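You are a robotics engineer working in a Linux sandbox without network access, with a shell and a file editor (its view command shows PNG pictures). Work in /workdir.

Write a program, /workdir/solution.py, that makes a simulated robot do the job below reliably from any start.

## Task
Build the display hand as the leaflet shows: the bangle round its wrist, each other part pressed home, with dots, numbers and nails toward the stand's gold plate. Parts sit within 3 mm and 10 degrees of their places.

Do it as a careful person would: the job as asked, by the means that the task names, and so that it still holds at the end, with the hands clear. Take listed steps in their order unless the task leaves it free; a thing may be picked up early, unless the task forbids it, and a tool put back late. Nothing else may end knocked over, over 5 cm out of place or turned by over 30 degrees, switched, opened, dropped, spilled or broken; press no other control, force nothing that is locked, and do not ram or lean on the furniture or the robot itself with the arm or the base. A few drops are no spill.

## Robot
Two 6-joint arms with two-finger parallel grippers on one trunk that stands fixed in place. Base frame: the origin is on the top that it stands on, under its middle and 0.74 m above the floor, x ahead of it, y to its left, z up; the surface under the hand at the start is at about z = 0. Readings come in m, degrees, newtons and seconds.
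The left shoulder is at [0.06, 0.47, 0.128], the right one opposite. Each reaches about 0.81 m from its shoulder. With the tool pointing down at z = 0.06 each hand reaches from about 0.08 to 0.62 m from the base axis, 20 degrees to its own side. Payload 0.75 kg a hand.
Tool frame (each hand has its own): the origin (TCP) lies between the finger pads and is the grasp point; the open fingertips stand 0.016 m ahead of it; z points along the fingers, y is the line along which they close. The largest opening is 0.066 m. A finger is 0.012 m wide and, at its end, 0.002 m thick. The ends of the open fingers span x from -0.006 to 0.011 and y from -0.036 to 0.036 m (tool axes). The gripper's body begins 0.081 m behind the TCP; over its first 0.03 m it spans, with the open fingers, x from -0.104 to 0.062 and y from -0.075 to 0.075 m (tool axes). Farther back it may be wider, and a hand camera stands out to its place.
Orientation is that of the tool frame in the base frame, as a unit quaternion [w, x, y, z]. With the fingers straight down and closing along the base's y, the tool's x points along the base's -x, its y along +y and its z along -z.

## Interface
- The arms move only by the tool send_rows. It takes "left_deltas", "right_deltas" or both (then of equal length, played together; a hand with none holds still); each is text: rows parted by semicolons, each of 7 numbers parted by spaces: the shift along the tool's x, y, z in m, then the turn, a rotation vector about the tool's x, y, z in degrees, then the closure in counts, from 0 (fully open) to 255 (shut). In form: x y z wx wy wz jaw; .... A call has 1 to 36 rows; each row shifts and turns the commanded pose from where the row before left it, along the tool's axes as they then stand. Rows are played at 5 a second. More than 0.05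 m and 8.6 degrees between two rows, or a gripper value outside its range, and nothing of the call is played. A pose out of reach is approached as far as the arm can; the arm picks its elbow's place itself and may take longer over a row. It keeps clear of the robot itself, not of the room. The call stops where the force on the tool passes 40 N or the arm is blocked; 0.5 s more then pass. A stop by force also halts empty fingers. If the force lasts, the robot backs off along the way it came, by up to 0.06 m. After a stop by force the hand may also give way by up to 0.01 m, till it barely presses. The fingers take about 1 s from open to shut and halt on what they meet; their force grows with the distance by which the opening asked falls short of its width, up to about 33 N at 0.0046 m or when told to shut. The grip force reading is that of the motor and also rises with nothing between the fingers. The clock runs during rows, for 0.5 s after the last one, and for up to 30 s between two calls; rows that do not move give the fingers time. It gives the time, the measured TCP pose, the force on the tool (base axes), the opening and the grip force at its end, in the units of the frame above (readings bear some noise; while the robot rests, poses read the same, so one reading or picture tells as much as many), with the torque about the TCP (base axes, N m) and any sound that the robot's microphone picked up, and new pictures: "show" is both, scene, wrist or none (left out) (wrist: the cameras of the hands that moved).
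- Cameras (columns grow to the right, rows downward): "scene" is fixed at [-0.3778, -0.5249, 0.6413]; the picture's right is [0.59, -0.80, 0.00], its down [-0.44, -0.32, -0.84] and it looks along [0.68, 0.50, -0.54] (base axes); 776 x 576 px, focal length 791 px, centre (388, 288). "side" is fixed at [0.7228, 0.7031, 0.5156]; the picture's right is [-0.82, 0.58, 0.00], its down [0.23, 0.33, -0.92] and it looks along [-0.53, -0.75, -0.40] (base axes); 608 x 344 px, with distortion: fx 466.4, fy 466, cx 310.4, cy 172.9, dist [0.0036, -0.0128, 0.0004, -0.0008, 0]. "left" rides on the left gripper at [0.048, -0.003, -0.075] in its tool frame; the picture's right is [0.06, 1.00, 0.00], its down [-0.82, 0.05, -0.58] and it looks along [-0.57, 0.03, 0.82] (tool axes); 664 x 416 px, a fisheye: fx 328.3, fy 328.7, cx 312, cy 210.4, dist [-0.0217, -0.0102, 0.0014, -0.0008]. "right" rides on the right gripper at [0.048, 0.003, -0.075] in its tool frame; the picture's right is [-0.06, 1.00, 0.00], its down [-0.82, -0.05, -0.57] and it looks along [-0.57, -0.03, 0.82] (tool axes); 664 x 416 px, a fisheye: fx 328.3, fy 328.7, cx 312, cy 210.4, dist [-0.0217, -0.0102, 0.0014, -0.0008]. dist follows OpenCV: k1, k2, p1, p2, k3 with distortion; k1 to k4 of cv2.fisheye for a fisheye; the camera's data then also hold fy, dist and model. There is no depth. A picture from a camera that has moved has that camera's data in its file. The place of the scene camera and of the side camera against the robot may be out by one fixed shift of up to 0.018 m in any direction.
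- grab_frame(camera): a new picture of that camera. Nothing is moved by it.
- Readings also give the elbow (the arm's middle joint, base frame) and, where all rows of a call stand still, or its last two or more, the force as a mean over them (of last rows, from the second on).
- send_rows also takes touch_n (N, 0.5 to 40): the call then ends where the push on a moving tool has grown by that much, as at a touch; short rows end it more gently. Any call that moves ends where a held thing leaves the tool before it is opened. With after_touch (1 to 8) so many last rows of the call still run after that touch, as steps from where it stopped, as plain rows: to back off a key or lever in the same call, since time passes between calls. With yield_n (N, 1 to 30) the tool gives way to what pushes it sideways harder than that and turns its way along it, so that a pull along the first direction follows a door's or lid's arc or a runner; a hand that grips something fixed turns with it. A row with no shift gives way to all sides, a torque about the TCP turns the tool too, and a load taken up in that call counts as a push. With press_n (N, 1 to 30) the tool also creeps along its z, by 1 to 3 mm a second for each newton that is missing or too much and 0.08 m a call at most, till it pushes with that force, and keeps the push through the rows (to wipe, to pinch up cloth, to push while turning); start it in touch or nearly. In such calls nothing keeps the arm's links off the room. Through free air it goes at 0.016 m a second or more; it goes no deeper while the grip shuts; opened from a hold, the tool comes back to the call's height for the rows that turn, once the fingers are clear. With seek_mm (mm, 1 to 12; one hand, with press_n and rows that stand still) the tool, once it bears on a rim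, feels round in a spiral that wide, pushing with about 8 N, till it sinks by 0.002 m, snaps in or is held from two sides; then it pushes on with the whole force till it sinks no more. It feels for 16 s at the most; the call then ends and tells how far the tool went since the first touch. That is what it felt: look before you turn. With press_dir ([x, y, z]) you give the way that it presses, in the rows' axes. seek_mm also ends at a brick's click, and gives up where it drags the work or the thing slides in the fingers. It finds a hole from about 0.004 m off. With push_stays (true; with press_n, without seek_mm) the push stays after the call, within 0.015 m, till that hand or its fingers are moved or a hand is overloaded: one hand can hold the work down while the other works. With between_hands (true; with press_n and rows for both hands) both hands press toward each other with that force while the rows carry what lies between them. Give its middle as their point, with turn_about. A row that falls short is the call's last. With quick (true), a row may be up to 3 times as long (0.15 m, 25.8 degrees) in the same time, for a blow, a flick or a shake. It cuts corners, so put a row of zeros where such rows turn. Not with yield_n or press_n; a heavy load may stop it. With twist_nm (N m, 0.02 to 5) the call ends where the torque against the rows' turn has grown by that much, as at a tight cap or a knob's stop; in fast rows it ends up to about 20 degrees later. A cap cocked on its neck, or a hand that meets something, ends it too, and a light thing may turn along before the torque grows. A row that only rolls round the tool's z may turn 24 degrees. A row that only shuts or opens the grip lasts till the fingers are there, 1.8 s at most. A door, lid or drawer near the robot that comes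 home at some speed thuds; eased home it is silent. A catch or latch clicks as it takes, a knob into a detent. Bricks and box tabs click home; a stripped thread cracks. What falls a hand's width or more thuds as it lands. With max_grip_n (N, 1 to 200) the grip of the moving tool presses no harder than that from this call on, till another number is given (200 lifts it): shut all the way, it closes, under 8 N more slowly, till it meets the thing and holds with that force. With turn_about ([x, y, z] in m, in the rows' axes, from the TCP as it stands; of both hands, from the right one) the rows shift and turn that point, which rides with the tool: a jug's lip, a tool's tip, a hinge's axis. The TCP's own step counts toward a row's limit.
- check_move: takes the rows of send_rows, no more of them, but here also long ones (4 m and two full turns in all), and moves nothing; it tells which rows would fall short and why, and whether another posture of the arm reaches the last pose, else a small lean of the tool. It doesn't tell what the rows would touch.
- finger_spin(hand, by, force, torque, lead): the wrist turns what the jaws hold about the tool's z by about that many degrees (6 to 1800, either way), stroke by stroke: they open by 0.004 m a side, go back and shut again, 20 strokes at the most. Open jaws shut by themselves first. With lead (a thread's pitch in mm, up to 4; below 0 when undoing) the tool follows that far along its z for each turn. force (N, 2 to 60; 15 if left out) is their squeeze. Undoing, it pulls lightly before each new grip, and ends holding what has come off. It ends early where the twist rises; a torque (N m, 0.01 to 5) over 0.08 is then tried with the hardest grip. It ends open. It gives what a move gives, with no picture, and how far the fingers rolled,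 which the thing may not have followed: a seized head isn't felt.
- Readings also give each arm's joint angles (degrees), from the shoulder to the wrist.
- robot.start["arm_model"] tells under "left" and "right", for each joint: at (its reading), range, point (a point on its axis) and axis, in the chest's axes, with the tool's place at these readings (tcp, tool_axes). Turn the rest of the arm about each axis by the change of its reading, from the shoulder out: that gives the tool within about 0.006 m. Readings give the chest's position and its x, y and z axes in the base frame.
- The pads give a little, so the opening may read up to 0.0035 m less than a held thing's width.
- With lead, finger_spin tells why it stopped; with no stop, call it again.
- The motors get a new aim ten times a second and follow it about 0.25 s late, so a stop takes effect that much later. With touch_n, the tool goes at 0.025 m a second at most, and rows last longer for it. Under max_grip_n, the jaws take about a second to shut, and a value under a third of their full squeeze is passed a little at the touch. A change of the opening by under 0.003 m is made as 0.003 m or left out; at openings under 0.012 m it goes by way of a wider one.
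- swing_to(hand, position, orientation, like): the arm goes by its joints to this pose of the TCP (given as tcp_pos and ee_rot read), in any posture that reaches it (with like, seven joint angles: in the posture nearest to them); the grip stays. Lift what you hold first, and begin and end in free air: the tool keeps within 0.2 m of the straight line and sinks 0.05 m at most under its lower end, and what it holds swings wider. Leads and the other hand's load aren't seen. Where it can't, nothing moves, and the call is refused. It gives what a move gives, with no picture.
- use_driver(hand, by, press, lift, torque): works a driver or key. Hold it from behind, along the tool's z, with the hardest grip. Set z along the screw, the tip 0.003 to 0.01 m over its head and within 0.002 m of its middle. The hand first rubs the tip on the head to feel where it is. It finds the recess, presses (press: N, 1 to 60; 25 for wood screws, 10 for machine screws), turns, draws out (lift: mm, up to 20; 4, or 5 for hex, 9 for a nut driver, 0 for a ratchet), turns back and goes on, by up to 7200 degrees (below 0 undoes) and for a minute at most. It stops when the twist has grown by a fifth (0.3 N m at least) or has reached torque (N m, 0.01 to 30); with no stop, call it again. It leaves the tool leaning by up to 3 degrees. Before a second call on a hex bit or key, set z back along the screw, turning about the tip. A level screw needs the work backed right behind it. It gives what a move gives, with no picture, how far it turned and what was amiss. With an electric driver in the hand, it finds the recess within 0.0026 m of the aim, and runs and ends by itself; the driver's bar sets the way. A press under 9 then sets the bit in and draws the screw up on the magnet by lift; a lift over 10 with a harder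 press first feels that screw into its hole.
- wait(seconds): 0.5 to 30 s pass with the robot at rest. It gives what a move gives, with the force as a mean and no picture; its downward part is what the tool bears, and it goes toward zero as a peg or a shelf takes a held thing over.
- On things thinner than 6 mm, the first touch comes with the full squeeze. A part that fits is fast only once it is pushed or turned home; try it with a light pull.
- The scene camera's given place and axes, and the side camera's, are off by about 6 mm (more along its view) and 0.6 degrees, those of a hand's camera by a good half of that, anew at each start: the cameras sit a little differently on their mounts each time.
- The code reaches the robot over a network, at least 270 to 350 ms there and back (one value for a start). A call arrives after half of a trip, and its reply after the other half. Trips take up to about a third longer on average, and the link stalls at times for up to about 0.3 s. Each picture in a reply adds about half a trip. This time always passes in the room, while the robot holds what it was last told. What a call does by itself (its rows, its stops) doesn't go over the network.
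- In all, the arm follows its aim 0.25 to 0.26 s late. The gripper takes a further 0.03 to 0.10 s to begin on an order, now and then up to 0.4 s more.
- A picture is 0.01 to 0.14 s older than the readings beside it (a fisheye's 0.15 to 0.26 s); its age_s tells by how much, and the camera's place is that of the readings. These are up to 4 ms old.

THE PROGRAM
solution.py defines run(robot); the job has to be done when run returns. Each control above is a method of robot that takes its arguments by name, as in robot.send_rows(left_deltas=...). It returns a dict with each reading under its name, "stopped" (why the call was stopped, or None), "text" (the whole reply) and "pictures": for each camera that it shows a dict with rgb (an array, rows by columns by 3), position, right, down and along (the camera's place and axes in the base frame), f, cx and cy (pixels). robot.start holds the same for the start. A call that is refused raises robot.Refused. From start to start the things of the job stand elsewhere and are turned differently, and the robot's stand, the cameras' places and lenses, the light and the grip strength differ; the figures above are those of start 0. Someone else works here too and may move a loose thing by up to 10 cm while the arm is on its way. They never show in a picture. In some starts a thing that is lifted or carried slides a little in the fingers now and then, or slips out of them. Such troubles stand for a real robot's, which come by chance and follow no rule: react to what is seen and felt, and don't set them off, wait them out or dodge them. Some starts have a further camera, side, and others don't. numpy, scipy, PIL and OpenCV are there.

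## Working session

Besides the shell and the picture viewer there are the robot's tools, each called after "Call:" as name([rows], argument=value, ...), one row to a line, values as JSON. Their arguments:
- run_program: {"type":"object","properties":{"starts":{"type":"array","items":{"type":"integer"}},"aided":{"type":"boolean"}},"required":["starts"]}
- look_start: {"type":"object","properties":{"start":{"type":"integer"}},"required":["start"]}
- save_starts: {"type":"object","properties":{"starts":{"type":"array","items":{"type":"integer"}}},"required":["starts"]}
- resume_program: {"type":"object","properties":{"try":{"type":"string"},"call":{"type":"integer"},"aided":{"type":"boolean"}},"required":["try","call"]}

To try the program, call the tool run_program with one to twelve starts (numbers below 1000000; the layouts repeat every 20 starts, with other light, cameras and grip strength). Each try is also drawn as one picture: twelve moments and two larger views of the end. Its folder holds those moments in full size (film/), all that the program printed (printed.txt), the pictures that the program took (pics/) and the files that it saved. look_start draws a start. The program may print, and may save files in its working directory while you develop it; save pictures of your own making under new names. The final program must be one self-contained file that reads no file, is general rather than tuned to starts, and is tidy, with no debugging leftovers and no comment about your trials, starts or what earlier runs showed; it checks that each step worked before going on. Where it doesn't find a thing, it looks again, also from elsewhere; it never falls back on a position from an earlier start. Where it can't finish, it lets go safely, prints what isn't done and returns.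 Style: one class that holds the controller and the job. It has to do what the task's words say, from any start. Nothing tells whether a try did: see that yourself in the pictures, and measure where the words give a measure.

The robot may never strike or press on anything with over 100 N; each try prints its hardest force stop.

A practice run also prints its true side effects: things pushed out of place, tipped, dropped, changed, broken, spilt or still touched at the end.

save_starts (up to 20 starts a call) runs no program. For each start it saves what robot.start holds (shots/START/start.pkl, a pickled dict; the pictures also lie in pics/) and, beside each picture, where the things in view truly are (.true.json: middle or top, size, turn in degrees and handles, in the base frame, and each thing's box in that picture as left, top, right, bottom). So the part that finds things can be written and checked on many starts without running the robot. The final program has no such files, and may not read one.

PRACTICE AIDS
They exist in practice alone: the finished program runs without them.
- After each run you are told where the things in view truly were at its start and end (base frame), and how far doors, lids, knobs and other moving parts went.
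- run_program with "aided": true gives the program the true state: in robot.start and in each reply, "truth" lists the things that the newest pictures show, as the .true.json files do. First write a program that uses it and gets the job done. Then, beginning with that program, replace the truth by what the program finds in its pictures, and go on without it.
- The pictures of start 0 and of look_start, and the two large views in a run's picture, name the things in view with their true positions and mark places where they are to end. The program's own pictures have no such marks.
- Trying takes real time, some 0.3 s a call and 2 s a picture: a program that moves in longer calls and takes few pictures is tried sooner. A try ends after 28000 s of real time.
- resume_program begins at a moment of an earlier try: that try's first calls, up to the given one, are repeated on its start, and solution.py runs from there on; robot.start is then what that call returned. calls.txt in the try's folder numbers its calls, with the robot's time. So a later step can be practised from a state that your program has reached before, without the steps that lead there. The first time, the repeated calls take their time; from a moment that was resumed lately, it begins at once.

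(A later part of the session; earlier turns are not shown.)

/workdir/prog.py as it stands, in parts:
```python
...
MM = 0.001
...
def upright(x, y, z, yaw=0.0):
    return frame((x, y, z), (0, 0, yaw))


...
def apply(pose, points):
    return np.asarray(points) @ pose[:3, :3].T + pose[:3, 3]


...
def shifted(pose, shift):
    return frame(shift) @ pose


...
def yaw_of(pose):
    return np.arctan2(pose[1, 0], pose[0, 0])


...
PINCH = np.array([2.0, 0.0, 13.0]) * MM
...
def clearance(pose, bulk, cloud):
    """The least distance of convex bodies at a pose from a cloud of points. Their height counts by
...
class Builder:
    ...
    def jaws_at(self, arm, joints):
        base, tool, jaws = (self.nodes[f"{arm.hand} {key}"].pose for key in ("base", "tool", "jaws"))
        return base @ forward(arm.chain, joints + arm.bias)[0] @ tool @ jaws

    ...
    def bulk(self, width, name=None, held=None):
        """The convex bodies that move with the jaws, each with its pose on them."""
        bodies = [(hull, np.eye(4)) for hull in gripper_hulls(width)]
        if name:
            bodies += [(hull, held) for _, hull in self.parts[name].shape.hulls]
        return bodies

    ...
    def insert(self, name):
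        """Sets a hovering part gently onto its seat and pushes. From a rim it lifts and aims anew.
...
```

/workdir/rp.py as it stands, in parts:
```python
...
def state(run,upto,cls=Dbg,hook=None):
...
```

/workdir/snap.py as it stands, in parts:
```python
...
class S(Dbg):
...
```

```bash
cd /workdir && cat src/f_find.py src/f_iplan.py src/g_main.py
```

```text
    # ------------------------------------------------------------ finding

    def vantage(self, point, distance, slope, azimuth):
        """Takes the camera to see a point from about that far, off the vertical and from that side."""
        arm = self.arm
        bulk, cloud = self.load_of(OPENING), self.obstacles(self.load)
        mount = self.pose(arm.camera, arm.jaws)[:3, 3]
        for less, turn, back in sorted(product((0, 12, 24), (0, 20, -20, 40, -40, 65, -65), (0, 40, 80)),
                                       key=lambda o: 2 * o[0] + abs(o[1]) + o[2] / 2):
            sight = pointing(azimuth + turn * DEG, (slope - less) * DEG)
            jaws = sight @ frame(turn=(0, 17 * DEG, 0))
            jaws[:3, 3] = point - (distance + back * MM) * sight[:3, 2] - jaws[:3, :3] @ mount
            inside = self.beyond(apply(jaws, EXTREMES)).max() <= max(0, self.beyond(point) - 0.04)
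            if (inside and jaws[0, 3] > 0.04 + 0.15 * abs(jaws[1, 3]) and self.reaches(arm, jaws) is not None
                    and clearance(jaws, bulk, cloud) > 2 * ROOM):
                self.travel(jaws)
                self.note('vantage', arm.hand, point / MM, distance, slope - less, '%.0f' % (azimuth / DEG + turn), back)  #dbg
                if self.load is None and arm.opening < OPENING:
                    self.grip(OPENING)
                self.look()
                return arm.view
        return None

    def unexplained(self, view):
        """A view with the known parts left out, but for those that another may lie on or in."""
        hidden = view.hidden.copy()
        for name in set(self.known()) - {"stand", "bangle"}:
            pixels = project(view, apply(self.pose(name, view.camera), self.parts[name].shape.cloud))
            cv2.fillConvexPoly(hidden, cv2.convexHull(pixels.round().astype(np.int32)), 1)
        return changed(view, hidden=hidden)

    def candidates(self, view, name, centre, radius):
        """Where a part may be in a picture: each place with its fit and a score."""
        part, camera, options = self.parts[name], self.pose(view.camera), []
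        fallen = name in self.strayed and name != "stand"
        level = (1.5, 0.3, 0.3) if not fallen else (12, 12, 12) if name == "bangle" else (4, 6, 6)
        rests, relief, count = rests_of(part, fallen), None, 7 if name in DIGITS else 3
        if name in DIGITS and name in self.homes:
            rests = [upright(0, 0, part.floor, yaw_of(self.homes[name]))]
        elif fallen:
            relief, count = relief_of([(hull, self.pose(other)) for other in ["stand"] + self.built[:2]
                                       for _, hull in self.parts[other].shape.hulls]), 50
        view = self.aspect(view, name)
        for pose in scan(self.unexplained(view), camera, part, rests, relief, centre, radius, count):
            roll = doubt(0, 0, 0, 0, 0, 25 * (part.kind == "nail" and not stands(pose)))
            for aside, turn in ((3, 10), (1, 6)):
                self.place(name, None, pose, levelled(pose, doubt(aside, aside, *level, turn)) + roll)
                fit = self.fitted(view, name)
                if fit is None or fit.quality < 0.45:
                    break
                pose = camera @ fit.pose
                if not fallen:
                    pose = upright(*pose[:2, 3], part.floor, yaw_of(pose))
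                if relief is not None and np.percentile(sunk(part, pose, relief), 90) > 3 * MM:
                    break
            else:
                colour = colouring(view, part, apply(fit.pose, part.spots)[:, None])[0]
                options.append(Record(name=name, fit=fit, pose=pose, score=fit.quality * min(1, colour + 0.3),
                                      spread=levelled(pose, doubt(30, 30, *level, 10)) + roll))
        return options

    def empty(self, pose):
        """True if more than once nothing could be had there."""
        return sum(apart(pose, miss) < 14 * MM for miss in self.misses) > 1

    def possible(self, name, pose):
        """False for a place behind the robot or on the leaflet, taken by another part, or found empty."""
        afar = not 0 < pose[0, 3] < self.bounds[0] + (0.035 if name in self.homes else 0.1)
        taken = any(apart(pose, self.pose(other)) < 14 * MM
                    for other in self.known() if other not in self.built + ["stand"])
        return not (afar or taken or self.empty(pose))

    def discover(self, view, names, centre, radius, least):
        """Gives each part its own place among those in a picture. Returns the parts that got one."""
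        places, best = [], {}
        for name in names:
            for option in self.candidates(view, name, centre, radius):
                if option.score > 0.4 and self.possible(name, option.pose):
                    if all(apart(option.pose, other) > 16 * MM for other in places):
                        places.append(option.pose)
                    key = names.index(name), np.argmin([apart(option.pose, other) for other in places])
                    best[key] = max(option, best.get(key, option), key=lambda o: o.score)
        scores = np.zeros((len(names), len(places)))
        for key, option in best.items():
            scores[key] = option.score
        self.note('  scores', [n[:3] for n in names], (scores * 100).astype(int).tolist())  #dbg
        pairs = [key for key in zip(*linear_sum_assignment(-scores)) if scores[key] > least]
        chosen = [best[key] for key in pairs
                  if len(pairs) == len(names) or scores[key] == scores[:, key[1]].max()]
        for option in chosen:
            self.place(option.name, None, option.pose, option.spread)
            self.fuse(view.camera, option.name, option.fit)
            self.last_seen[option.name] = self.pose(option.name)
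            self.dbg_fit(view, option.name, option.fit)  #dbg
        return [option.name for option in chosen]

    def line_up(self, view, names):
        """Small parts that were set out in a row all face across it, which tells their turn best.
        Returns the parts in groups that face alike."""
        kind = self.parts[names[0]].kind
        mates = [name for name in names + self.known() if self.parts[name].kind == kind
                 and self.nodes[name].parent is None and stands(self.pose(name))]
        spots = np.array([self.pose(name)[:2, 3] for name in mates])
        row = max([np.abs((spots - a) @ (unit(b - a)[::-1] * (1, -1))) < 2.5 * MM
                   for a, b in combinations(spots, 2)], key=np.sum, default=[])
        if np.sum(row) < 3:
            return [[name] for name in names]
        mates = list(compress(mates, row))
        along = np.linalg.svd(spots[row] - spots[row].mean(0))[2][0]
        votes = sum(self.pose(name)[:2, 0] * (1 if name in names else 5) for name in mates)
        yaw, lined = np.arctan2(*(along * np.sign(along @ votes))[::-1]), []
        for name in mates:
            turn = wrapped(yaw - yaw_of(self.pose(name)))
            self.note('  row', name, '%.0f' % (turn / DEG))  #dbg
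            alike = abs(wrapped(turn, np.pi)) < 25 * DEG if kind == "finger" else abs(turn) < 8 * DEG
            if alike or name not in self.strayed:
                self.spin(name, turn)
                self.loosen(name, doubt(1, 1, 0, 0, 0, 40))
                self.fuse(view.camera, name, Record(at=self.pose(name, view.camera), pull=np.zeros(6),
                                                    info=np.diag([0, 0, 0, 0, 0, 1 / DEG ** 2])))
                self.see(view, name)
                lined += [name] * (name in names)
        return [lined] * bool(lined) + [[name] for name in names if name not in lined]

    def turn_to_front(self, view, names):
        """Settles by their marks which way round parts stand that face alike. False if that stays open."""
        if self.parts[names[0]].mark is None or not stands(self.pose(names[0])):
            return True
        front, back = (np.mean([
            marking(view, self.parts[name], self.pose(name, view.camera) @ upright(0, 0, 0, turn),
                    self.in_the_way(view, name)) for name in names]) for turn in (0, np.pi))
        if names == ["stand"] and "stand" in self.strayed:
            unturned = self.pose("stand")[:3, 0] @ self.strayed["stand"][:3, 0] > 0
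            front, back = front + 0.7 * unturned, back + 0.7 * (not unturned)
        self.note('  marks', names, '%.1f %.1f' % (front, back))  #dbg
        for name in names if back > front else []:
            self.spin(name, np.pi)
        back, front = sorted([front, back])
        return front > max(1, 1.5 * back) or names == ["wrist"] and front == UNSURE and back < 0.15

    def inspect(self, names, glimpsed):
        """Looks at parts of one kind from near by, from side to side till all have shown their fronts.
        One that has strayed, or may be a picture on the leaflet, must show from a second side too."""
        centre = np.mean([self.last_seen[name][:3, 3] for name in glimpsed], 0)
        outward = centre - (self.arm.chain.shoulder[:3, 3] if names == ["stand"] else 0)
        azimuth = np.arctan2(outward[1], outward[0]) / (1 if names == ["stand"] else 3)
        views = (self.vantage(centre + UP * 20 * MM, 0.22, 42, azimuth + turn * DEG)
                 for turn in (0, 50, -50, 100, -100))
        unsure = set()
        for view in filter(None, views):
            self.found -= {name for name in unsure if not self.see(view, name)}
            seen = self.discover(view, [name for name in names if name not in self.found], centre, 0.11, 0.6)
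            for group in self.line_up(view, seen) if seen else []:
                if self.turn_to_front(view, group):
                    self.found.update(group)
            unsure = {name for name in self.found & set(seen)
                      if name in self.strayed or self.pose(name)[0, 3] > self.bounds[0]}
            if len(self.found & set(names)) >= len(glimpsed) and not unsure:
                return
        self.found -= unsure - set(self.strayed)

    def survey(self, spot, names):
        """Looks for parts round a spot on the table: from high up, then from near by."""
        if self.load is None and abs(spot[1]) > 0.08:
            self.use(self.arms["left" if spot[1] > 0 else "right"])
        outward = spot - self.arm.chain.shoulder[:3, 3]
        view = self.vantage(spot, 0.34, 22, np.arctan2(outward[1], outward[0] + 0.1))
        missing = [name for name in names if name not in self.found]
        least = 0.6 if names == ["stand"] else 0.49
        glimpsed = self.discover(view, missing, spot, 0.17, least) if view else []
        for kind in dict.fromkeys(self.parts[name].kind for name in glimpsed):
            self.inspect(*([name for name in group if self.parts[name].kind == kind]
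                           for group in (missing, glimpsed)))
        self.stake_out()

    def sits(self, name):
        """True if a part that got lost over its seat turns out to have dropped onto it."""
        if (name == "stand" or name not in self.strayed or self.empty(self.seat(name))
                or apart(self.strayed[name], self.seat(name)) > self.parts[name].depth + 30 * MM):
            return False
        self.look()
        self.perch(name)
        fit = self.fitted(self.arm.view, name)
        self.dbg_fit(self.arm.view, name, fit)  #dbg
        if fit is not None and fit.count > 35 and fit.quality > 0.7:
            self.fuse(self.arm.camera, name, fit)
            self.found.add(name)
        return name in self.found

    def fellows(self, name):
        return [other for other, part in self.parts.items() if part.side == self.parts[name].side]

    def locate(self, name):
        """Searches the table for a part, first where it was or its like are. True once it is found."""
        part = self.parts[name]
        hints = [name] if name in self.homes else [
            other for other in self.last_seen if self.parts[other].kind == part.kind]
        likely = np.median([self.last_seen[other][:3, 3] for other in hints]
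                           or [(0.23 + 0.04 * abs(part.side), 0.25 * part.side, 0)], 0)
        likely = np.clip(likely, (0.1, -1, 0), (self.bounds[0], 1, 0))
        grid = np.array(list(product((0.15, 0.33), np.linspace(-0.36, 0.36, 5), [0])))
        spots = [likely] + sorted(grid, key=lambda spot: np.linalg.norm(spot - likely))
        for offset, spot in product([(0, 0, 0), (0.03, 0.04, 0), (0, -0.04, 0)], spots):
            if name in self.found or self.sits(name):
                break
            self.survey(spot + offset, self.fellows(name))
        return name in self.found

    # ------------------------------------------------------------ planning

    def seat(self, name, above=0.0):
        part = self.parts[name]
        return self.pose(part.host) @ part.seat @ frame(UP * above)

    def free_rests(self, name):
        """Where a part may be set down: on a tray clear of its pegs, or on the table between the trays.
        A finger can only stand in its own hole."""
        if name in DIGITS:
            return [self.homes[name]]
        trays = np.array([home[:2, 3] for other, home in self.homes.items() if other != "stand"])
        size = np.linalg.norm(self.parts[name].shape.cloud[:, :2], axis=1).max()
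        table = np.array(list(product(np.arange(0.12, self.bounds[0] - 0.03 - size, 0.03),
                                      self.homes["stand"][1, 3] + np.linspace(-0.09, 0.09, 5))))
        spots = [apply(home, (0, 35 * MM * (other != "bangle"), 0)) for other, home in self.homes.items()
                 if other in self.fellows(name) and self.parts[other].kind in ("bangle", "nail")]
        spots += [np.r_[spot, 0] for spot in table[cdist(table, trays).min(1) > size + 60 * MM]]
        cloud = self.obstacles(name)[:, :2]
        spots = [spot for spot in spots if cdist([spot[:2]], cloud).min() > size + 12 * MM]
        return [upright(*spot, turn * DEG) for spot, turn in product(spots, range(0, 360, 45))]

    def holds(self, name, pose):
        """All ways of holding a part that is at a pose, as moves that have no stops yet."""
        return [Record(arm=arm, grasp=grasp, width=width, cost=awkward + (arm is not self.arm), stops=[])
                for arm in self.arms.values() for awkward, grasp, width in grasps_of(self.parts[name], pose)]

    def risk(self, pose):
        """A cost for jaws that reach outside the work, or go where they have failed before."""
        near = [np.abs(step_to(pose, other) / ([0.02] * 3 + [0.4] * 3)).max() < 1 for other in self.shunned]
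        return np.sum((self.beyond(apply(pose, EXTREMES)) / 0.025) ** 2) + 3 * sum(near)

    def via(self, name, moves, rests=None):
        """Adds a stop to those moves that reach it with room for the jaws: a rest, or else the seat."""
        part, cloud, seated, kept = self.parts[name], self.obstacles(name), rests is None, []
        rise = part.depth + 2 * GAP if seated else LIFT
        for move, pose in product(moves, [self.seat(name)] if seated else rests):
            pose = leaning(part, pose, move.grasp)
            jaws = [shifted(pose, UP * height) @ move.grasp for height in (0, rise, rise + 12 * MM)]
            jaws += tipping(part, pose, move.grasp)
            joints = self.reaches(move.arm, jaws[1]) if pose[1, 3] * move.arm.side > -0.17 else None
            if joints is None or any(self.reaches(move.arm, there, joints) is None for there in jaws):
                continue
            bulk = self.bulk(move.width + 2 * SPARE[part.kind][seated])
            room = min(clearance(there, bulk, cloud) for there in jaws[:2] + jaws[3:])
            risk = self.risk(jaws[0])
            cost = strain(joints) + risk + max(0, 5 - room / MM) ** 2 / 4
            if not seated:
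                cost += 1.5 * (apart(pose, self.pose("stand")) < 0.15)
                cost += 30 * (name == "bangle") * max(abs(jaws[0][2, 1]) - 0.35, 0)
            elif name != "bangle":
                cost += np.sum((30 * self.bend(move.arm, joints, pose[:3, 3]) / (5 * DEG)) ** 2)
            if room > 0.5 * MM and risk < 25 and forearm_clears(move.arm.chain, joints, cloud):
                stop = Record(pose=pose, rise=rise, bulk=bulk, seated=seated)
                kept.append(changed(move, cost=move.cost + cost, stops=[stop] + move.stops))
        return sorted(kept, key=lambda move: move.cost)

    def cheapest(self, name, moves):
        """The first of some moves with a way into free air from each of its stops, loaded and empty."""
        cloud, own = self.obstacles(name), self.parts[name].shape.cloud

        def can_leave(move, stop):
            jaws, loaded = stop.pose @ move.grasp, self.bulk(move.width, name, inverse(move.grasp))
            return (self.way_out(move.arm, jaws, stop.bulk, np.r_[cloud, apply(stop.pose, own)])
                    and self.way_out(move.arm, shifted(jaws, UP * stop.rise), loaded, cloud))

        return next((move for move in moves[:60] if all(can_leave(move, stop) for stop in move.stops)), None)

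    def relay(self, name, poses, onward):
        """The best move that takes a part from one of its poses to where one of the onward moves begins."""
        relays = []
        for later in takewhile(lambda _: len(relays) < 4, onward[:60]):
            resting = self.via(name, self.holds(name, poses[0]), [later.stops[0].pose])
            move = self.cheapest(name, self.via(name, resting, poses)[:5])
            if move and self.cheapest(name, [later]):
                relays.append((move.cost + later.cost, move))
        if relays: self.note('plan RELAY', np.array([r[0] for r in relays]))  #dbg
        return min(relays, key=lambda relay: relay[0])[1] if relays else None

    def righting(self, name, here, rests):
        """A move that stands a fallen part up anywhere, or else lays it where that can be done."""
        holds = self.holds(name, here)
        raising = self.via(name, [hold for hold in holds if self.via(name, [hold], [here])], rests)
        move = self.cheapest(name, self.via(name, raising[:60], [here]))
        if move:
            return move
        slanting = [hold for hold in holds if self.via(name, [hold], rests[:16])]
        flat = max(rests_of(self.parts[name], True), key=lambda pose: pose[2, :3] @ here[2, :3])
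        return self.relay(name, [here], self.via(name, slanting, [rest @ flat for rest in rests]))

    def plan(self, name):
        """Chooses an arm and a grasp that take a part to its seat. If no good grasp reaches both, or
        the part has fallen over, the move only takes it to a rest."""
        here, rests = self.pose(name), self.free_rests(name)
        alike = range(0, 360, 30) if name == "bangle" else [0]
        turns = [here @ upright(0, 0, 0, turn * DEG) for turn in alike]
        seating = self.via(name, self.holds(name, np.eye(4)))
        move = self.cheapest(name, self.via(name, seating, turns)) if stands(here) else None
        if name not in DIGITS:
            worth = move.cost - 10 if move else np.inf
            good = (hold for hold in seating if hold.cost < worth and self.cheapest(name, [hold]))
            onward = [later for later in self.via(name, list(islice(good, 6)), rests) if later.cost < worth]
            move = self.relay(name, turns, onward) or move
        if not move and not stands(here):
            move = self.righting(name, here, rests)
        if not move:
            self.misses += [here] * (name in self.strayed)
            self.lose(name)
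            raise RuntimeError("no grasp reaches both the part and its seat")
        self.note('plan', name, 'cost %.2f' % move.cost, 'risk %.1f %.1f' % tuple(self.risk(s.pose @ move.grasp) for s in move.stops), move.arm.hand, '' if move.stops[1].seated else 'TO %s up %.2f' % (move.stops[1].pose[:3, 3] / MM, move.stops[1].pose[2, 2]), 'at', move.grasp[:3, 3] / MM, 'z', move.grasp[:3, 2], 'y', move.grasp[:3, 1], 'q', self.reaches(move.arm, move.stops[1].pose @ move.grasp) / DEG)  #dbg
        return move

    # ------------------------------------------------------------ the whole job

    def back_off(self):
        """Lets go of what is fast or was missed, and takes the hand into free air."""
        if self.load and self.snapped:
            self.release(self.load)
        if self.load is None and self.arm.opening == 0:
            self.grip(self.arm.width + 8 * MM)
        self.withdraw()
        self.go(*self.wriggle(self.pose(self.arm.jaws), 2 * ROOM))

    def advance(self, name, attempt):
        """Takes a part on from wherever it now is. True once it is home."""
        if "stand" not in self.homes:
            self.use(self.arms["left"])
        if not self.locate("stand"):
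            raise LookupError("the stand is nowhere to be seen")
        if self.load and (name not in DIGITS or attempt % 3 == 0):
            self.put_back(name)
        if not self.locate(name):
            raise LookupError("it is nowhere to be seen")
        if self.nodes[name].parent is None:
            for other in self.parts:
                near = self.parts[other].side * (self.pose(name) - self.pose("stand"))[1, 3] > 0
                if near and (other not in self.homes or attempt == 0):
                    self.locate(other)
            self.pick(name)
            if not self.move.stops[1].seated:
                self.set_down(name, self.move.stops[1].pose)
                return False
        if self.load:
            self.bring(name)
            (self.lower if name == "bangle" else self.insert)(name)
            self.release(name)
        self.use(self.move.arm)
        if name == "bangle":
            self.centre(name)
        elif not self.snapped:
            self.tamp(name)
        self.built.append(name)
        return True

    def clear_away(self, attempt):
        """Sets down what the hand may still hold and takes it away from the work."""
        if self.load:
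            self.back_off()
            self.put_back(self.load)
        self.park()
        return True

    def persist(self, label, step):
        """Repeats a step till it is done. After a mishap the hand backs off first."""
        for attempt in range(12):
            try:
                self.note('=====', label, attempt)  #dbg
                if attempt:
                    self.back_off()
                if step(attempt):
                    return True
            except (RuntimeError, np.linalg.LinAlgError, self.robot.Refused) as trouble:
                print(f"{label}: {trouble}")
                self.note('TROUBLE', label, trouble)  #dbg
            except LookupError as trouble:
                print(f"{label}: {trouble}")
                self.note('TROUBLE', label, repr(trouble))  #dbg
                break
        return False

    def build(self):
        steps = list(self.parts)[1:]
        for name in steps:
            if not self.persist(name, partial(self.advance, name)):
                print("Not fitted:", ", ".join(steps[len(self.built):]))
                break
        self.persist("clearing away", self.clear_away)


def run(robot):
    Builder(robot).build()
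```

```bash
cd /workdir && cat src/b_models.py | sed -n 130,282p; cat src/d_misc.py; cat ed.py
```

```text
    return shape_of(loft(body, SKIN, top=ANY), loft(upper, PALE, foot=UNSEEN), loft(lower, UNSEEN))


def nail_shape(radius):
    body = [oval(0, radius - 0.1)] + [oval(12.3 + 10.5 * np.sin(a), radius * np.cos(a))
                                      for a in np.linspace(0, 1.5, 7)]
    plate = [oval(z, radius * wide, 2.05 * thick, y=1.5 - radius, corners=16) for z, wide, thick in
             zip(np.linspace(8.4, 34, 5), (0.41, 0.79, 0.74, 0.58, 0.05), (0.6, 1, 1, 0.8, 0.2))]
    return shape_of(loft(body, SKIN), loft(plate, ANY))


# The gripper in its tool frame. A jaw's sections: z, then x from and to, y from and to past the opening.
JAW = ((15.9, -2.8, 6.9, 0, 1.8), (-10, -12.3, 12.1, 2.6, 13.3), (-40, -23.3, 20, 5.7, 27),
       (-81, -30, 30, 5.7, 35))
PINCH = np.array([2.0, 0.0, 13.0]) * MM
TIPS = np.array([2.0, 0.0, 15.9]) * MM
EXTREMES = np.array([(0, 0, 16), (0, 75, -81), (0, -75, -81), (-104, 0, -95), (70, 0, -70)]) * MM


def jaw_edges(width):
    """Tip, inner and outer edge of both jaws, as the hand's camera sees them."""
    half = width / MM / 2
    start = np.array([[5, half, 15.9], [-3.4, half + 0.2, 14.2], [11.3, half + 11.5, -6.1]])
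    end = np.array([[-0.8, half, 15.9], [-21.2, half + 5.1, -34.4], [7.2, half + 2.4, 14.6]])
    out = np.array([[0, -1, 0], [0, -1, 0], [1, 1, 1]])
    return shape_of(*(lines(start * flip, end * flip, out * flip, (0, 0, 0), DARK)
                      for flip in ((1, 1, 1), (1, -1, 1))))


def jaw_shadow(width, side):
    """A jaw's outline with a rim round it, for leaving it out of the picture."""
    corners = np.array([[-30, 6.6, -62], [-3.2, -0.6, 16.5], [7.6, -0.6, 16.5], [7.6, 2.2, 16.5],
                        [12.8, 14, -9.5], [14, 24, -23], [20, 90, -52], [-10, 90, -90]])
    return (corners + (0, width / MM / 2, 0)) * (1, side, 1) * MM


@lru_cache
def gripper_hulls(width):
    half = width / MM / 2
    jaw = np.array([(x, half + y, z) for z, *span in JAW for x in span[:2] for y in span[2:]])
    boxes = [np.array(list(product(*span)), float) for span in (
        ((-38, 38), (-75, 75), (-120, -81)), ((-104, 62), (-42, 42), (-170, -81)),
        ((30, 70), (-25, 25), (-90, -62)))]
    return ([hull_of(points * MM) for points in (jaw, jaw * (1, -1, 1))]
            + [hull_of(points * MM, floor=12 * MM) for points in boxes])


def mark_of(centre, size, beside, facing, cue, strength):
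    """A mark that tells a part's front: points on it and on either side of it."""
    points = np.array(list(product(*[np.linspace(-1, 1, 5)] * 3))) * size + centre
    return Record(points=np.array([points, points + beside, points - beside]) * MM,
                  facing=np.array(facing), cue=cue, strength=strength)


def part_list():
    """For each part: its looks, what it goes on and where, how deep, and where it is pinched."""
    parts = {}

    def add(name, kind, shape, tint, spots, mark, floor, host=None, seat=(0, 0, 0), depth=0,
            pinches=(), width=0):
        parts[name] = Record(
            kind=kind, shape=shape, tint=np.array(TINTS[tint]), spots=np.array(spots) * MM, mark=mark,
            floor=floor * MM, host=host, seat=frame(np.array(seat) * MM), depth=depth * MM,
            pinches=np.array(pinches) * MM, width=width * MM, side=SIDES[kind])

    add("stand", "stand", stand_shape(), "black", oval(18, 62, 32, corners=8),
        mark_of((0, -46.8, 18), (7, 3, 0), (33, 0, 0), (0, 0, 1), WARM, 0.13), 0)
    add("wrist", "wrist", wrist_shape(), "skin",
        np.r_[oval(30, 19, 12, corners=6), oval(8, 19, 12, corners=4)],
        mark_of((0, -19.6, 28), (2, 0, 2), (9, 0, 0), (0, -1, 0), WARM, 0.13), 4,
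        "stand", (0, 0, 18), 16, [(0, 0, 45.5)], 12.3)
    add("bangle", "bangle", bangle_shape(), "jade", oval(6, 33.85, corners=8), None, 4,
        "stand", (0, 0, 18), 56, [(0, 33.85, 7.8), (0, -33.85, 7.8)], 8.7)
    add("palm", "palm", palm_shape(), "skin", [(0, 0, 20), (-25, 0, 60), (25, 0, 60), (-48, 0, 33)],
        None, 4, "wrist", (0, 0, 40), 16, [(0, 0, 72)], 24)
    for name, (length, radii, _, socket) in DIGITS.items():
        add(name, "finger", finger_shape(length, radii), "skin", [(0, 0, 3), (0, 0, length / 3)],
            mark_of((0, -radii[0] + 0.4, 8), (2.5, 0, 2.8), (0, 0, 6.3), (0, -1, 0), DARK, 0.07), 17,
            "palm", socket, 11, [(0, 0, length - 9), (0, 0, length - 5)], 2 * radii[3] + 0.3)
    for name, (length, _, radius, _) in DIGITS.items():
        add(name + " nail", "nail", nail_shape(radius), POLISH[name],
            [(x, 1 - radius, z) for x in (-1.5, 1.5) for z in (22, 27)], None, 4,
            name, (0, 0, length), 8, [(0, 0, 5), (0, 0, 6.5)], 2 * radius + 0.2)
    return parts


def rests_of(part, fallen):
    """The poses in which a part may stand, or lie if it has fallen, seen from the table beneath it."""
    turns = {"stand": range(0, 360, 15), "wrist": range(0, 180, 20), "palm": range(0, 360, 15),
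             "nail": range(0, 360, 45)}.get(part.kind, [90])
    rests = [upright(0, 0, part.floor, turn * DEG) for turn in turns]
    lying = {"wrist": [(23, 90, 0), (29, 90, 90)], "palm": [(22, 96, 0), (22, 96, 180)],
             "nail": [(9.5, 90, roll) for roll in (0, 70, -70, 180)]}.get(part.kind, []) * fallen
    for turn, (height, pitch, roll) in product(range(0, 360, 15), lying):
        rests.append(upright(0, 0, height * MM, turn * DEG) @ frame(turn=(pitch * DEG, 0, 0))
                     @ upright(0, 0, 0, roll * DEG))
    return rests


def grasps_of_fallen(part, above):
    """The jaws come from the part's side that is above. The palm is too wide for them but at its thumb."""
    up = np.sign(above) * np.pi / 2
    if part.kind == "wrist":
        quarters = round(above / (np.pi / 2))
        holds = [(0, (0, 0, 25), 0, quarters * np.pi / 2, (52 if quarters % 2 else 38.4) * MM)]
    elif part.kind == "palm":
        holds = [(2, (-54.3, 0, 42), -20, share * up, 23 * MM) for share in (1.37, 1.44)]
        holds += [(4, (-51.5, 0, 36.4), -65, up, 22.5 * MM)]
    else:
        holds = [(abs(side) / 20, (0, 0, 8), 0, above + side * DEG, part.width) for side in (0, 22, -22)]
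    tilts = (50, 56, 61, 70, 80, 100, -48, -53, -80, -100)
    for (awkward, pinch, slant, azimuth, width), tilt in product(holds, tilts):
        spot = frame(np.array(pinch) * MM, (0, slant * DEG, 0))
        way = pointing(azimuth + np.pi * (tilt > 0), tilt * DEG)
        yield awkward + abs(tilt) / 30, spot @ way @ frame(UP * MM - PINCH), width


def grasps_of(part, pose):
    """How the jaws may hold a part that is at a pose: how awkward that is, their pose on it, their width."""
    if not stands(pose):
        yield from grasps_of_fallen(part, np.arctan2(pose[2, 1], pose[2, 0]))
        return
    azimuths = range(0, 360, 15) if part.kind in ("finger", "nail") else (0, 180)
    rolls = (0, -7, 7) if part.kind == "palm" else (0,)
    for pinch, azimuth, tilt, roll in product(part.pinches, azimuths, (0, 6, 12, 19, 26, 34), rolls):
        awkward = ((tilt - 4) / 16) ** 2 + abs(roll) / 3 + (pinch[2] - part.pinches[0, 2]) / (5 * MM)
        if part.kind == "bangle":
            roll = -20 * np.sign(pinch[1]) * np.cos(azimuth * DEG)
        way = pointing(azimuth * DEG, tilt * DEG, roll * DEG)
        yield awkward, frame(pinch) @ way @ frame(-PINCH), part.width


def leaning(part, pose, grasp):
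    """A part that is held very aslant is stood down aslant too. All but the palm right themselves."""
    if grasp[2, 2] < -0.73 or not stands(pose):
        return pose
    axis = unit(np.cross(UP, grasp[:3, 2]))
    lean = frame(turn=(60 * DEG * np.sign(axis[0]), 0, 0) if part.kind == "palm" else 12 * DEG * axis)
    return pose @ shifted(lean, -UP * apply(lean, part.shape.cloud)[:, 2].min())


def tipping(part, pose, grasp):
    """Poses of the jaws that raise a leaning palm over the edge of its foot. Toward the end it hinges
    between them, so that they keep off the table."""
    if part.kind != "palm" or not np.isclose(pose[2, 2], 0.5):
        return []
    side = np.sign(pose[2, 1])
    edge = np.array([0, -19 * MM * side, 0])
    hinge = np.sign(grasp[2, 0]) * (np.arcsin(-grasp[2, 2]) - 24 * DEG)
    return [pose @ frame(edge, (-56 * DEG * side * share, 0, 0)) @ frame(-edge) @ grasp
            @ frame(PINCH, (0, hinge * share ** 2, 0)) @ frame(-PINCH) for share in np.linspace(0.2, 1, 5)]


# ---------------------------------------------------------------- readings and distances

def tool_reading(reply, hand):
    turn = Rotation.from_quat(np.roll(reply[hand + "_ee_rot"], -1))
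    return frame(reply[hand + "_tcp_pos"], turn.as_rotvec())


def camera_reading(picture):
    return from_axes([picture[key] for key in ("right", "down", "along")], picture["position"])


def clearance(pose, bulk, cloud):
    """The least distance of convex bodies at a pose from a cloud of points. Their height counts by
    half, as the trays' rims are not among the points."""
    least = 0.05
    for hull, place in bulk:
        place = pose @ place
        near = cloud[np.sum((cloud - apply(place, hull.middle)) ** 2, 1) < (hull.radius + least) ** 2]
        if len(near):
            depth = apply(inverse(place), near) @ hull.planes[:, :3].T + hull.planes[:, 3]
            least = min(least, depth.max(1).min())
        least = min(least, (apply(place, hull.corners)[:, 2].min() - hull.floor) / 2)
    return least


def sub(f,a,b):
    s=open(f).read(); assert s.count(a)==1,(f,a,s.count(a)); open(f,'w').write(s.replace(a,b))
A='src/a_geom.py'; C='src/c_vision.py'; D='src/d_misc.py'; E='src/e_core.py'; F='src/f_find.py'; J='src/f_job.py'; G='src/g_main.py'; B='src/b_models.py'
def cut(f,a,b,new):
    s=open(f).read(); i=s.index(a); j=s.index(b,i); open(f,'w').write(s[:i]+new+s[j:])
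```

```bash
cd /workdir && cat src/a_geom.py; sed -n 292,312p src/e_core.py
```

```text
"""Builds the display hand: the wrist, the bangle, the palm, the fingers and then their nails.

The outlines of the parts and of the jaws are matched in the hand cameras' pictures. One Kalman
filter holds where every part is and how each arm's readings differ from where it truly stands.
Each part is lined up over its seat, pressed till it snaps home and looked at once more. One that
has slipped or has been moved is searched for anew.
"""
from functools import lru_cache, partial
from itertools import combinations, compress, islice, product, takewhile
from types import SimpleNamespace as Record

import cv2
import numpy as np
from scipy.ndimage import gaussian_filter1d, uniform_filter1d
from scipy.optimize import linear_sum_assignment
from scipy.spatial import ConvexHull
from scipy.spatial.distance import cdist
from scipy.spatial.transform import Rotation

MM = 0.001
DEG = np.pi / 180
UP = np.array([0.0, 0.0, 1.0])


def changed(record, **fields):
    return Record(**{**vars(record), **fields})


# ---------------------------------------------------------------- rigid motions

def frame(shift=(0, 0, 0), turn=(0, 0, 0)):
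    pose = np.eye(4)
    pose[:3, :3] = cv2.Rodrigues(np.array(turn, float))[0]
    pose[:3, 3] = shift
    return pose


def from_axes(axes, position):
    return frame(position, Rotation.from_matrix(np.array(axes).T).as_rotvec())


def upright(x, y, z, yaw=0.0):
    return frame((x, y, z), (0, 0, yaw))


def pointing(azimuth, tilt=0.0, roll=0.0):
    """A tool that points down, its camera looking toward the azimuth, its tip swung ahead by tilt."""
    return (frame(turn=(0, 0, azimuth)) @ frame(turn=(roll, 0, 0))
            @ frame(turn=(0, np.pi - tilt, 0)))


def inverse(pose):
    back = np.eye(4)
    back[:3, :3] = pose[:3, :3].T
    back[:3, 3] = -pose[:3, :3].T @ pose[:3, 3]
    return back


def apply(pose, points):
    return np.asarray(points) @ pose[:3, :3].T + pose[:3, 3]


def moved(pose, step):
    """The pose after a shift and a turn along its own axes."""
    return pose @ frame(step[:3], step[3:])


def step_to(start, end):
    between = inverse(start) @ end
    return np.r_[between[:3, 3], cv2.Rodrigues(between[:3, :3])[0].ravel()]


def shifted(pose, shift):
    return frame(shift) @ pose


def apart(pose, other):
    return np.linalg.norm(pose[:3, 3] - other[:3, 3])


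def adjoint(pose):
    turn, (x, y, z) = pose[:3, :3], pose[:3, 3]
    result = np.zeros((6, 6))
    result[:3, :3] = result[3:, 3:] = turn
    result[:3, 3:] = np.array([[0, -z, y], [z, 0, -x], [-y, x, 0]]) @ turn
    return result


def yaw_of(pose):
    return np.arctan2(pose[1, 0], pose[0, 0])


def wrapped(angle, period=2 * np.pi):
    return (angle + period / 2) % period - period / 2


def unit(vectors):
    return vectors / np.maximum(np.linalg.norm(vectors, axis=-1, keepdims=True), 1e-12)


def doubt(*sigmas):
    """A pose's covariance from three deviations in mm and three in degrees."""
    return np.diag(np.square(np.array(sigmas) * ([MM] * 3 + [DEG] * 3)))


def levelled(pose, spread):
    """A doubt given along the room's axes, as one along a pose's own."""
    turn = np.kron(np.eye(2), pose[:3, :3])
    return turn.T @ spread @ turn


def stands(pose):
    """True for a part that is upright or leans on something, False for one that lies."""
    return pose[2, 2] > 0.4


# ---------------------------------------------------------------- the arms

JOINTS = [0, 1, 3, 4, 5, 6]
STIFFNESS = np.array([43.0, 265.0, 227.0, 14.0, 60.0, 10.0])  # N m per radian
LAG_RISING = np.array([0.17, -0.2, 0.1, 0.27, 0.1, 0.3]) * DEG  # command less reading
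LAG_FALLING = np.array([-0.17, -1.35, -0.95, -0.27, -0.3, -0.3]) * DEG
JOINT_ERROR = np.array([1.0, 0.7, 0.7, 3.0, 2.5, 3.0]) * DEG  # of the readings
OPENING = 0.066
WRIST = np.array([0.0, 0.0, -0.2])  # where its axes meet, in the tool frame


def chain_of(start, hand):
    """The arm's joint axes and its tool, seen from its shoulder."""
    model = start["arm_model"][hand]
    chest = from_axes(start["chest axes"], start["chest position"])
    points = apply(chest, np.array(model["point"])[JOINTS])
    shoulder = frame(points[1])
    return Record(
        shoulder=shoulder, points=points - points[1],
        axes=unit(np.array(model["axis"])[JOINTS] @ chest[:3, :3].T),
        rest=np.array(model["at"])[JOINTS] * DEG, limits=np.array(model["range"])[JOINTS] * DEG,
        tool=inverse(shoulder) @ chest @ from_axes(model["tool_axes"], model["tcp"]))


def forward(chain, joints):
    """The tool's pose from the shoulder, and its steps along its own axes for each joint."""
    link = np.eye(4)
    points, axes = [], []
    for point, axis, angle in zip(chain.points, chain.axes, joints - chain.rest):
        points.append(apply(link, point))
        axes.append(link[:3, :3] @ axis)
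        hinge = frame(turn=axis * angle)
        hinge[:3, 3] = point - hinge[:3, :3] @ point
        link = link @ hinge
    tool = link @ chain.tool
    rates = np.cross(axes, tool[:3, 3] - np.array(points))
    return tool, np.r_[(rates @ tool[:3, :3]).T, (np.array(axes) @ tool[:3, :3]).T]


def backward(chain, tool, seed=None):
    """Joint angles for a tool pose from the shoulder, elbow up; None if out of reach."""
    joints = seed
    if seed is None:
        wrist = apply(tool, WRIST)
        length = np.linalg.norm(chain.points[[1, 4]] - chain.points[2], axis=1).sum()
        if np.linalg.norm(wrist) > length + 0.03:
            return None
        joints = np.array([chain.axes[0, 2] * np.arctan2(wrist[1], wrist[0]), 0.2, 1.4, 0, 1.4, 0])
        pose, rates = forward(chain, joints)
        joints[5] = rates[5, 5] * step_to(pose, tool)[5]
    for _ in range(14):
        pose, rates = forward(chain, joints)
        miss = step_to(pose, tool)
        if np.abs(miss).max() < 2e-5:
            return joints if seed is not None else np.r_[joints[:5], wrapped(joints[5])]
        change = np.linalg.solve(rates.T @ rates + 1e-7 * np.eye(6), rates.T @ miss)
        joints = joints + change / max(1.0, np.abs(change).max() / 0.5)
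    return None


def heft(chain, joints):
    """How each joint's lag compares with its usual one: the shoulder's grows with the arm's reach."""
    reach = np.hypot(*apply(forward(chain, joints)[0], 0.6 * WRIST)[:2])
    return np.array([1, max(reach - 0.065, 0.1) / 0.3, 1, 1, 1, 1])


def forearm_clears(chain, joints, cloud):
    tool, rates = forward(chain, joints)
    length = rates[3:, 3] * (chain.axes[3] @ (chain.points[2] - chain.points[4]))
    points = apply(chain.shoulder @ tool, WRIST + np.outer(np.linspace(0, 1, 8), length))
    return cdist(points, cloud).min() > 55 * MM


def allowed(chain, joints):
    """Away from the joints' stops, from a straight or folded elbow and from a straight wrist."""
    return (joints is not None and 24 * DEG < joints[2] < 150 * DEG and joints[4] > 15 * DEG
            and np.all(joints > chain.limits[:, 0] + 5 * DEG)
            and np.all(joints < chain.limits[:, 1] - 5 * DEG))


def strain(joints):
    """A cost for postures that come near those limits."""
    _, _, elbow, forearm, _, roll = joints / DEG
    return (max(0, 50 - elbow) ** 2 / 150 + max(0, elbow - 130) ** 2 / 200
            + (forearm / 75) ** 2 + (roll / 220) ** 2)


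        return arm.joints + heft(arm.chain, arm.joints) * (arm.rising + arm.falling) / 2

    def send(self, commands, **options):
        """Plays joint commands as rows, with the jaws at the arm's opening."""
        arm = self.arm
        count = int(np.clip(round(255 * (1 - arm.opening / OPENING)), 0, 255))
        rows, last = [], forward(arm.chain, arm.asked)[0]
        for command in commands:
            step = step_to(last, forward(arm.chain, command)[0])
            pieces = int(max(np.linalg.norm(step[:3]) / 0.047, np.linalg.norm(step[3:]) / (8.2 * DEG)))
            for joints in np.linspace(arm.asked, command, pieces + 2)[1:]:
                tool = forward(arm.chain, joints)[0]
                step = step_to(last, tool) / [1, 1, 1, DEG, DEG, DEG]
                rows.append(" ".join(f"{value:.6f}" for value in step) + f" {count}")
                last = tool
            arm.asked = command
        for first in range(0, len(rows), 36):
            reply = self.robot.send_rows(**{arm.hand + "_deltas": "; ".join(rows[first:first + 36])},
                                         **options)
            self.take_in(reply)
            if reply["stopped"]:
```

```bash
cd /workdir && cat nr.py dbg.py | head -150; python3 nr.py 33_809 170 200 'lag|fit' 170 | tail -40
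```

```text
# nr.py RUN_START from to [exclude regex] [width]: notes between two calls, capped
import sys,re
a=sys.argv[1].split('_'); lo,hi=int(sys.argv[2]),int(sys.argv[3]); ex=sys.argv[4] if len(sys.argv)>4 else 'miss|vantage|=====|way|RELAY'; w=int(sys.argv[5]) if len(sys.argv)>5 else 110; out=[]
for l in open(f'runs/{int(a[0]):03d}_start{a[1]}/notes.txt'):
    m=re.match(r'\[(\d+)[ \d]*\](.*)',l)
    if m and lo<=int(m.group(1))<=hi and not re.search(ex,l): out.append((m.group(1)+re.sub(r'\s+',' ',m.group(2)).replace('[ ','[').replace('array',''))[:w])
print('\n'.join(out[:40]))
from prog import *
import prog
TN={'hand stand':'stand','jade bangle':'bangle','wrist piece':'wrist','palm piece':'palm','thumb piece':'thumb','index finger piece':'index','middle finger piece':'middle','ring finger piece':'ring','little finger piece':'little','red nail tip':'thumb nail','pink nail tip':'index nail','gold nail tip':'middle nail','purple nail tip':'ring nail','teal nail tip':'little nail'}
def truth_pose(t):
    n=TN[t['name']]; off=(0,0.95,0) if n=='stand' else (11.5,0,0) if n=='palm' else (0,0.64,0) if 'nail' in n else (0,0,11) if n in DIGITS else (0,0,0)
    return upright(*t['centre'][:2],t['foot_top_z'][0],t['yaw']*DEG)@frame(np.array(off)*MM)
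def overlay(v,rgb,fits,k=2):
    im=cv2.resize(rgb[:,:,::-1],None,fx=k,fy=k,interpolation=cv2.INTER_CUBIC)
    cs,_=cv2.findContours(v.hidden,cv2.RETR_LIST,cv2.CHAIN_APPROX_NONE)
    cv2.polylines(im,[c*k for c in cs],True,(0,160,160),1)
    for shape,prior,f,others in fits:
        if f is None: continue
        for pose,col in((prior,(0,0,255)),(f.pose,(255,80,0) if f.quality>0.5 else (255,0,255))):
            e=outline(v,shape,pose,others,4.)
            for u in project(v,apply(pose,e.points)) if len(e.cue) else []:
                cv2.circle(im,tuple(np.round(((u+.5)*k-.5)*16).astype(int)),8 if k==1 else 12,col,-1,cv2.LINE_AA,4)
    return im
import pickle,time,traceback,os,sys
np.set_printoptions(precision=1,suppress=True,linewidth=200)
class Tap:
    def __init__(s,robot): s.robot=robot; s.start=robot.start; s.Refused=robot.Refused; s.log=[('start',{},robot.start)]; s.T={}; s.last=robot.start; s.grab(robot.start)
    def grab(s,r):
        for t in r.get('truth',[]):
            if t['name'] in TN: s.T[TN[t['name']]]=t
        if 'time' in r: s.last=r
    def __getattr__(s,k):
        def f(**a):
            try: r=getattr(s.robot,k)(**a)
            except s.Refused as e: s.log.append((k,a,{'refused':str(e)})); raise
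            s.log.append((k,a,r)); s.grab(r); return r
        return f
class Dbg(Builder):
    def __init__(s,robot,save=True,out=sys.stdout):
        s.lags=[]; s.shot=None; s.save=save; s.out=out; super().__init__(Tap(robot))
    def note(s,*a):
        s.flush(); print('[%d %.0f]'%(len(s.robot.log)-1,s.robot.last['time']),*a,file=s.out,flush=True)
    def dbg_text(s):
        t=s.robot.last['text'].split('\n'); return [l for l in t if not l.startswith(('time','left','right','chest','stops so far'))] or ''
    def dbg_view(s,view,picture):
        s.flush(); s.draw(); s.shot=(len(s.robot.log)-1,view,picture['rgb'],[],[])
    def dbg_fit(s,view,name,fit):
        if fit is None or s.shot is None: return
        pose=s.pose(name,view.camera); s.shot[3].append((s.parts[name].shape,pose,fit,s.in_the_way(view,name)))
        s.shot[4].append('%s %.2f/%d/%.1f'%(name[:3]+'N'*('nail' in name),fit.quality,fit.count,np.linalg.norm(step_to(pose,fit.pose)[:3])/MM))
    def flush(s):
        if s.shot and s.shot[4]: print('[%d] look'%s.shot[0],' '.join(s.shot[4]),file=s.out,flush=True); s.shot[4].clear()
    def draw(s):
        if s.shot and s.save: n,view,rgb,fits,txt=s.shot; cv2.imwrite('o%03d.jpg'%n,overlay(view,rgb,fits))
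    def dbg_truth(s,name,grab=True):
        if 'truth' not in s.robot.start or not name or name=='bangle': return
        if grab: s.robot.grab_frame(camera=s.arm.hand)
        T=s.robot.T; h=s.parts[name].host; e=step_to(s.seat(name),s.pose(name))/U
        if name in T and h in T:
            t=step_to(truth_pose(T[h])@s.parts[name].seat,truth_pose(T[name]))/U
            s.note('  TRUTH est',e,'true',t[[0,1,2,5]],'tilt',T[name].get('tilt'),T[h].get('tilt'),'estyaw-true %.1f %.1f'%tuple(wrapped(yaw_of(s.pose(n))-T[n]['yaw']*DEG)/DEG for n in(name,h)))
    def check_hold(s):
        r=Builder.check_hold(s); s.note('  held',step_to(s.held0,s.nodes[s.load].pose)/U,'' if r else 'ASKEW'); s.dbg_truth(s.load,False); return r
    def dbg_lag(s,run):
        a=s.arm; s.lags.append((a.hand,a.joints/DEG,run/DEG,(a.asked-a.joints)/DEG,a.rising/DEG,a.falling/DEG,s.load))
    def take(s,name,grasp):
        Builder.take(s,name,grasp); s.held0=s.nodes[name].pose.copy()
    def aid(s):
        for n in s.parts:
            if n in s.robot.T and n not in s.found: s.place(n,None,truth_pose(s.robot.T[n]),doubt(2,2,0.3,0.15,0.15,0.7)); s.found.add(n)
        s.stake_out()
def dev_run(robot,cls=Dbg):
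    b=cls(robot,out=open('notes.txt','w'))
    b.note(os.getcwd())
    try: b.build()
    except Exception: b.flush(); traceback.print_exc(file=sys.stdout)
    finally: b.flush(); b.draw(); pickle.dump(b.lags,open('lags.pkl','wb')); pickle.dump(b.robot.log,open('log.pkl','wb'))
170 look pal 0.19/152/6.4
170 way [([0., 0., 4.])]
174 miss palm [0.3 -0.2 -4.9] [-0.1 -0.2 -0.1]
175 miss palm [-0.3 1.4 -1.8] [0. 0.1 -0.1]
185 down [1.9 -5.8 -0.3 1. -1.6 0.4] F [2.3 1.6 12.1]
192 ===== palm 2
195 ! thud F [3. -1.4 2.6] w 34.2
196 vantage left [296.6 329.3 0. ] 0.34 22 -23 0
198 look sta 0.98/42/0.5 ban 0.57/27/0.7
198 scores ['pal'] [[88, 54]]
198 look pal 0.88/128/0.0
200 vantage left [260.7 350.9 43.5] 0.22 42 18 0
```

```bash
cd /workdir && cat snap4.py; cat t77.py; sed -n 184,200p runs/033_start809/calls.txt | cut -c1-160; cat x4.py; cat x3.py
```

```text
from snap import *
class S4(S):
    def plan(s,name):
        if name in s.strayed: pickle.dump(({k:v for k,v in vars(s).items() if k not in('robot','out','shot')},),open(f'v/p_{sys.argv[1]}_{len(s.robot.log)-1}.pkl','wb'))
        return S.plan(s,name)
state(sys.argv[1],int(sys.argv[2]),S4)
from snap import *
import prog
def allowed(chain, joints):
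    return (joints is not None and 24 * DEG < joints[2] < 163 * DEG and joints[4] > 15 * DEG and np.all(joints > chain.limits[:, 0] + 5 * DEG) and np.all(joints < chain.limits[:, 1] - 5 * DEG))
prog.allowed=allowed
s,=load('v/p_33_809_285.pkl'); m=s.plan('palm'); j=m.stops[0].pose@m.grasp; print(s.reaches(m.arm,j)/DEG)
184 385.4 s send_rows
185 386.8 s send_rows
186 388.4 s send_rows
187 389.9 s send_rows
188 391.3 s send_rows
189 392.7 s send_rows
190 394.4 s send_rows
191 395.6 s send_rows
192 398.8 s send_rows
193 400.0 s send_rows
194 402.6 s send_rows
195 410.1 s send_rows
196 411.2 s swing_to
197 412.6 s send_rows
198 412.9 s grab_frame
199 427.8 s send_rows
200 428.9 s swing_to
from dbg import *
class X(Dbg):
    def build(s):
        s.arm=s.arms['right']; s.park(); s.arm=s.arms['left']
        for n in ('stand','bangle','palm','thumb','thumb nail'): s.locate(n)
        s.homes['wrist']=s.homes['palm']; s.last_seen['wrist']=s.strayed['wrist']=upright(.33,-.02,.02)
        s.persist('wrist',partial(s.advance,'wrist'))
        s.persist('clearing away',s.clear_away)
def go(robot):
    st=dict(robot.start); st.update(robot.wait(seconds=0.5)); st['pictures']={h:robot.grab_frame(camera=h)['pictures'][h] for h in('left','right')}
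    if 'arm_model' not in st: st['arm_model']=pickle.load(open('/workdir/runs/029_start718/log.pkl','rb'))[0][2]['arm_model']
    class R:
        start=st
        def __getattr__(s,k): return getattr(robot,k)
    dev_run(R(),X)
from dbg import *
class X(Dbg):
    drops=['wrist','wrist','wrist','bangle','bangle','palm']; upto=4; armed=False
    def bring(s,name):
        s.armed=name in s.todo; Dbg.bring(s,name)
    def send(s,commands,**o):
        if s.armed and s.load:
            s.armed=False; s.todo.remove(s.load); u=s.rng.uniform(.6,.98); k=max(1,int(u*len(commands))); s.note('DROP',s.load,'%.2f'%u)
            Dbg.send(s,commands[:k]); s.arm.opening=s.arm.width+8*MM; Dbg.send(s,commands[k:k+2]); s.grip(0.0)
        return Dbg.send(s,commands,**o)
    def plan(s,name):
        p=s.pose(name); s.note('LIES',name,(p[:3,3]/MM).round().astype(int),'t%.0f'%(np.arccos(min(1,p[2,2]))/DEG)); return Dbg.plan(s,name)
    def build(s):
        s.rng=np.random.default_rng(int(os.getcwd().split('start')[-1])); s.todo=list(s.drops)
        for name in list(s.parts)[1:s.upto]:
            if not s.persist(name,partial(s.advance,name)): s.note('FAILED',name); break
        s.persist('clearing away',s.clear_away)
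prog.print=lambda *a:None
```

```bash
cd /workdir && cat snap.py; mkdir -p old33 && cp prog033.py old33/prog.py && cp dbg.py snap.py old33/ && cat > t78.py <<'E'
import sys; sys.path.insert(0,'/workdir/old33')
from snap import *
class S4(S):
    def lose(s,name):
        S.lose(s,name); p=s.last_seen[name]; print('LOSE',len(s.robot.log)-1,name,p[:3,3]/MM,'z',p[:3,2].round(2),'x',p[:3,0].round(2))
    def set_down(s,name,rest):
        print('REST',rest[:3,3]/MM,rest[:3,2].round(2),rest[:3,0].round(2)); S.set_down(s,name,rest); s.rest=rest
        stood=upright(0,0,0,yaw_of(rest)); pinch=apply(s.move.grasp,PINCH)
        s.stood=shifted(stood,apply(s.last_seen[name],pinch)-apply(stood,pinch)); print('STOOD',s.stood[:3,3]/MM)
    def drive(s,path):
        n=len(s.robot.log)-1
        if hasattr(s,'stood') and n<int(sys.argv[2]):
            b=s.bulk(s.arm.width); c=apply(s.stood,s.parts['palm'].shape.cloud); c2=apply(s.last_seen['palm'],s.parts['palm'].shape.cloud)
            print(n,'clear stood %.0f seen %.0f'%tuple(min(clearance(s.jaws_at(s.arm,q),b,x) for q in path)/MM for x in (c,c2)), s.jaws_at(s.arm,path[-1])[:3,3]/MM)
        S.drive(s,path)
state(sys.argv[1],int(sys.argv[2]),S4)
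E
python3 t78.py 33_809 197 2>&1 | tail -12
```

```text
# snap.py RUN_START: replays a try and pickles the state at every discover() of a strayed part
from rp import *
import copy
class S(Dbg):
    def discover(s,view,names,centre,radius,least):
        if set(names)&set(s.strayed):
            d={k:v for k,v in vars(s).items() if k not in('robot','out','shot')}
            pickle.dump((d,view,names,centre,radius,copy.deepcopy(s.robot.T)),open(f'v/s_{sys.argv[1]}_{len(s.robot.log)-1}.pkl','wb'))
        return Dbg.discover(s,view,names,centre,radius,least)
class Q(Builder):
    def note(s,*a): print(*a)
    def dbg_fit(s,*a): pass
def load(f):
    d,*rest=pickle.load(open(f,'rb')); b=Q.__new__(Q); vars(b).update(d); b.parts=part_list(); return [b]+rest
if __name__=='__main__': state(sys.argv[1],int(sys.argv[2]),S)
```

```bash
cd /workdir && cat rp.py; cp rp.py replay.py old33/; python3 t78.py 33_809 197 2>&1 | tail -12
```

```text
# rebuilds the program's state at a call of a logged try: b=state('15_305',70,prog_module)
import sys,pickle,io,contextlib
from dbg import *
class Stop(BaseException): pass
def state(run,upto,cls=Dbg,hook=None):
    a=run.split('_'); L=pickle.load(open(f'runs/{int(a[0]):03d}_start{a[1]}/log.pkl','rb'))
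    class Rp:
        class Refused(Exception): pass
        start=L[0][2]; i=0
        def __getattr__(s,k):
            def f(**a):
                s.i+=1
                if s.i>upto: raise Stop
                assert L[s.i][0]==k,(s.i,k,L[s.i][0]); return L[s.i][2]
            return f
    b=cls(Rp(),save=False,out=io.StringIO())
    with contextlib.redirect_stdout(io.StringIO()):
        try: b.build()
        except Stop: pass
    return b,L
```

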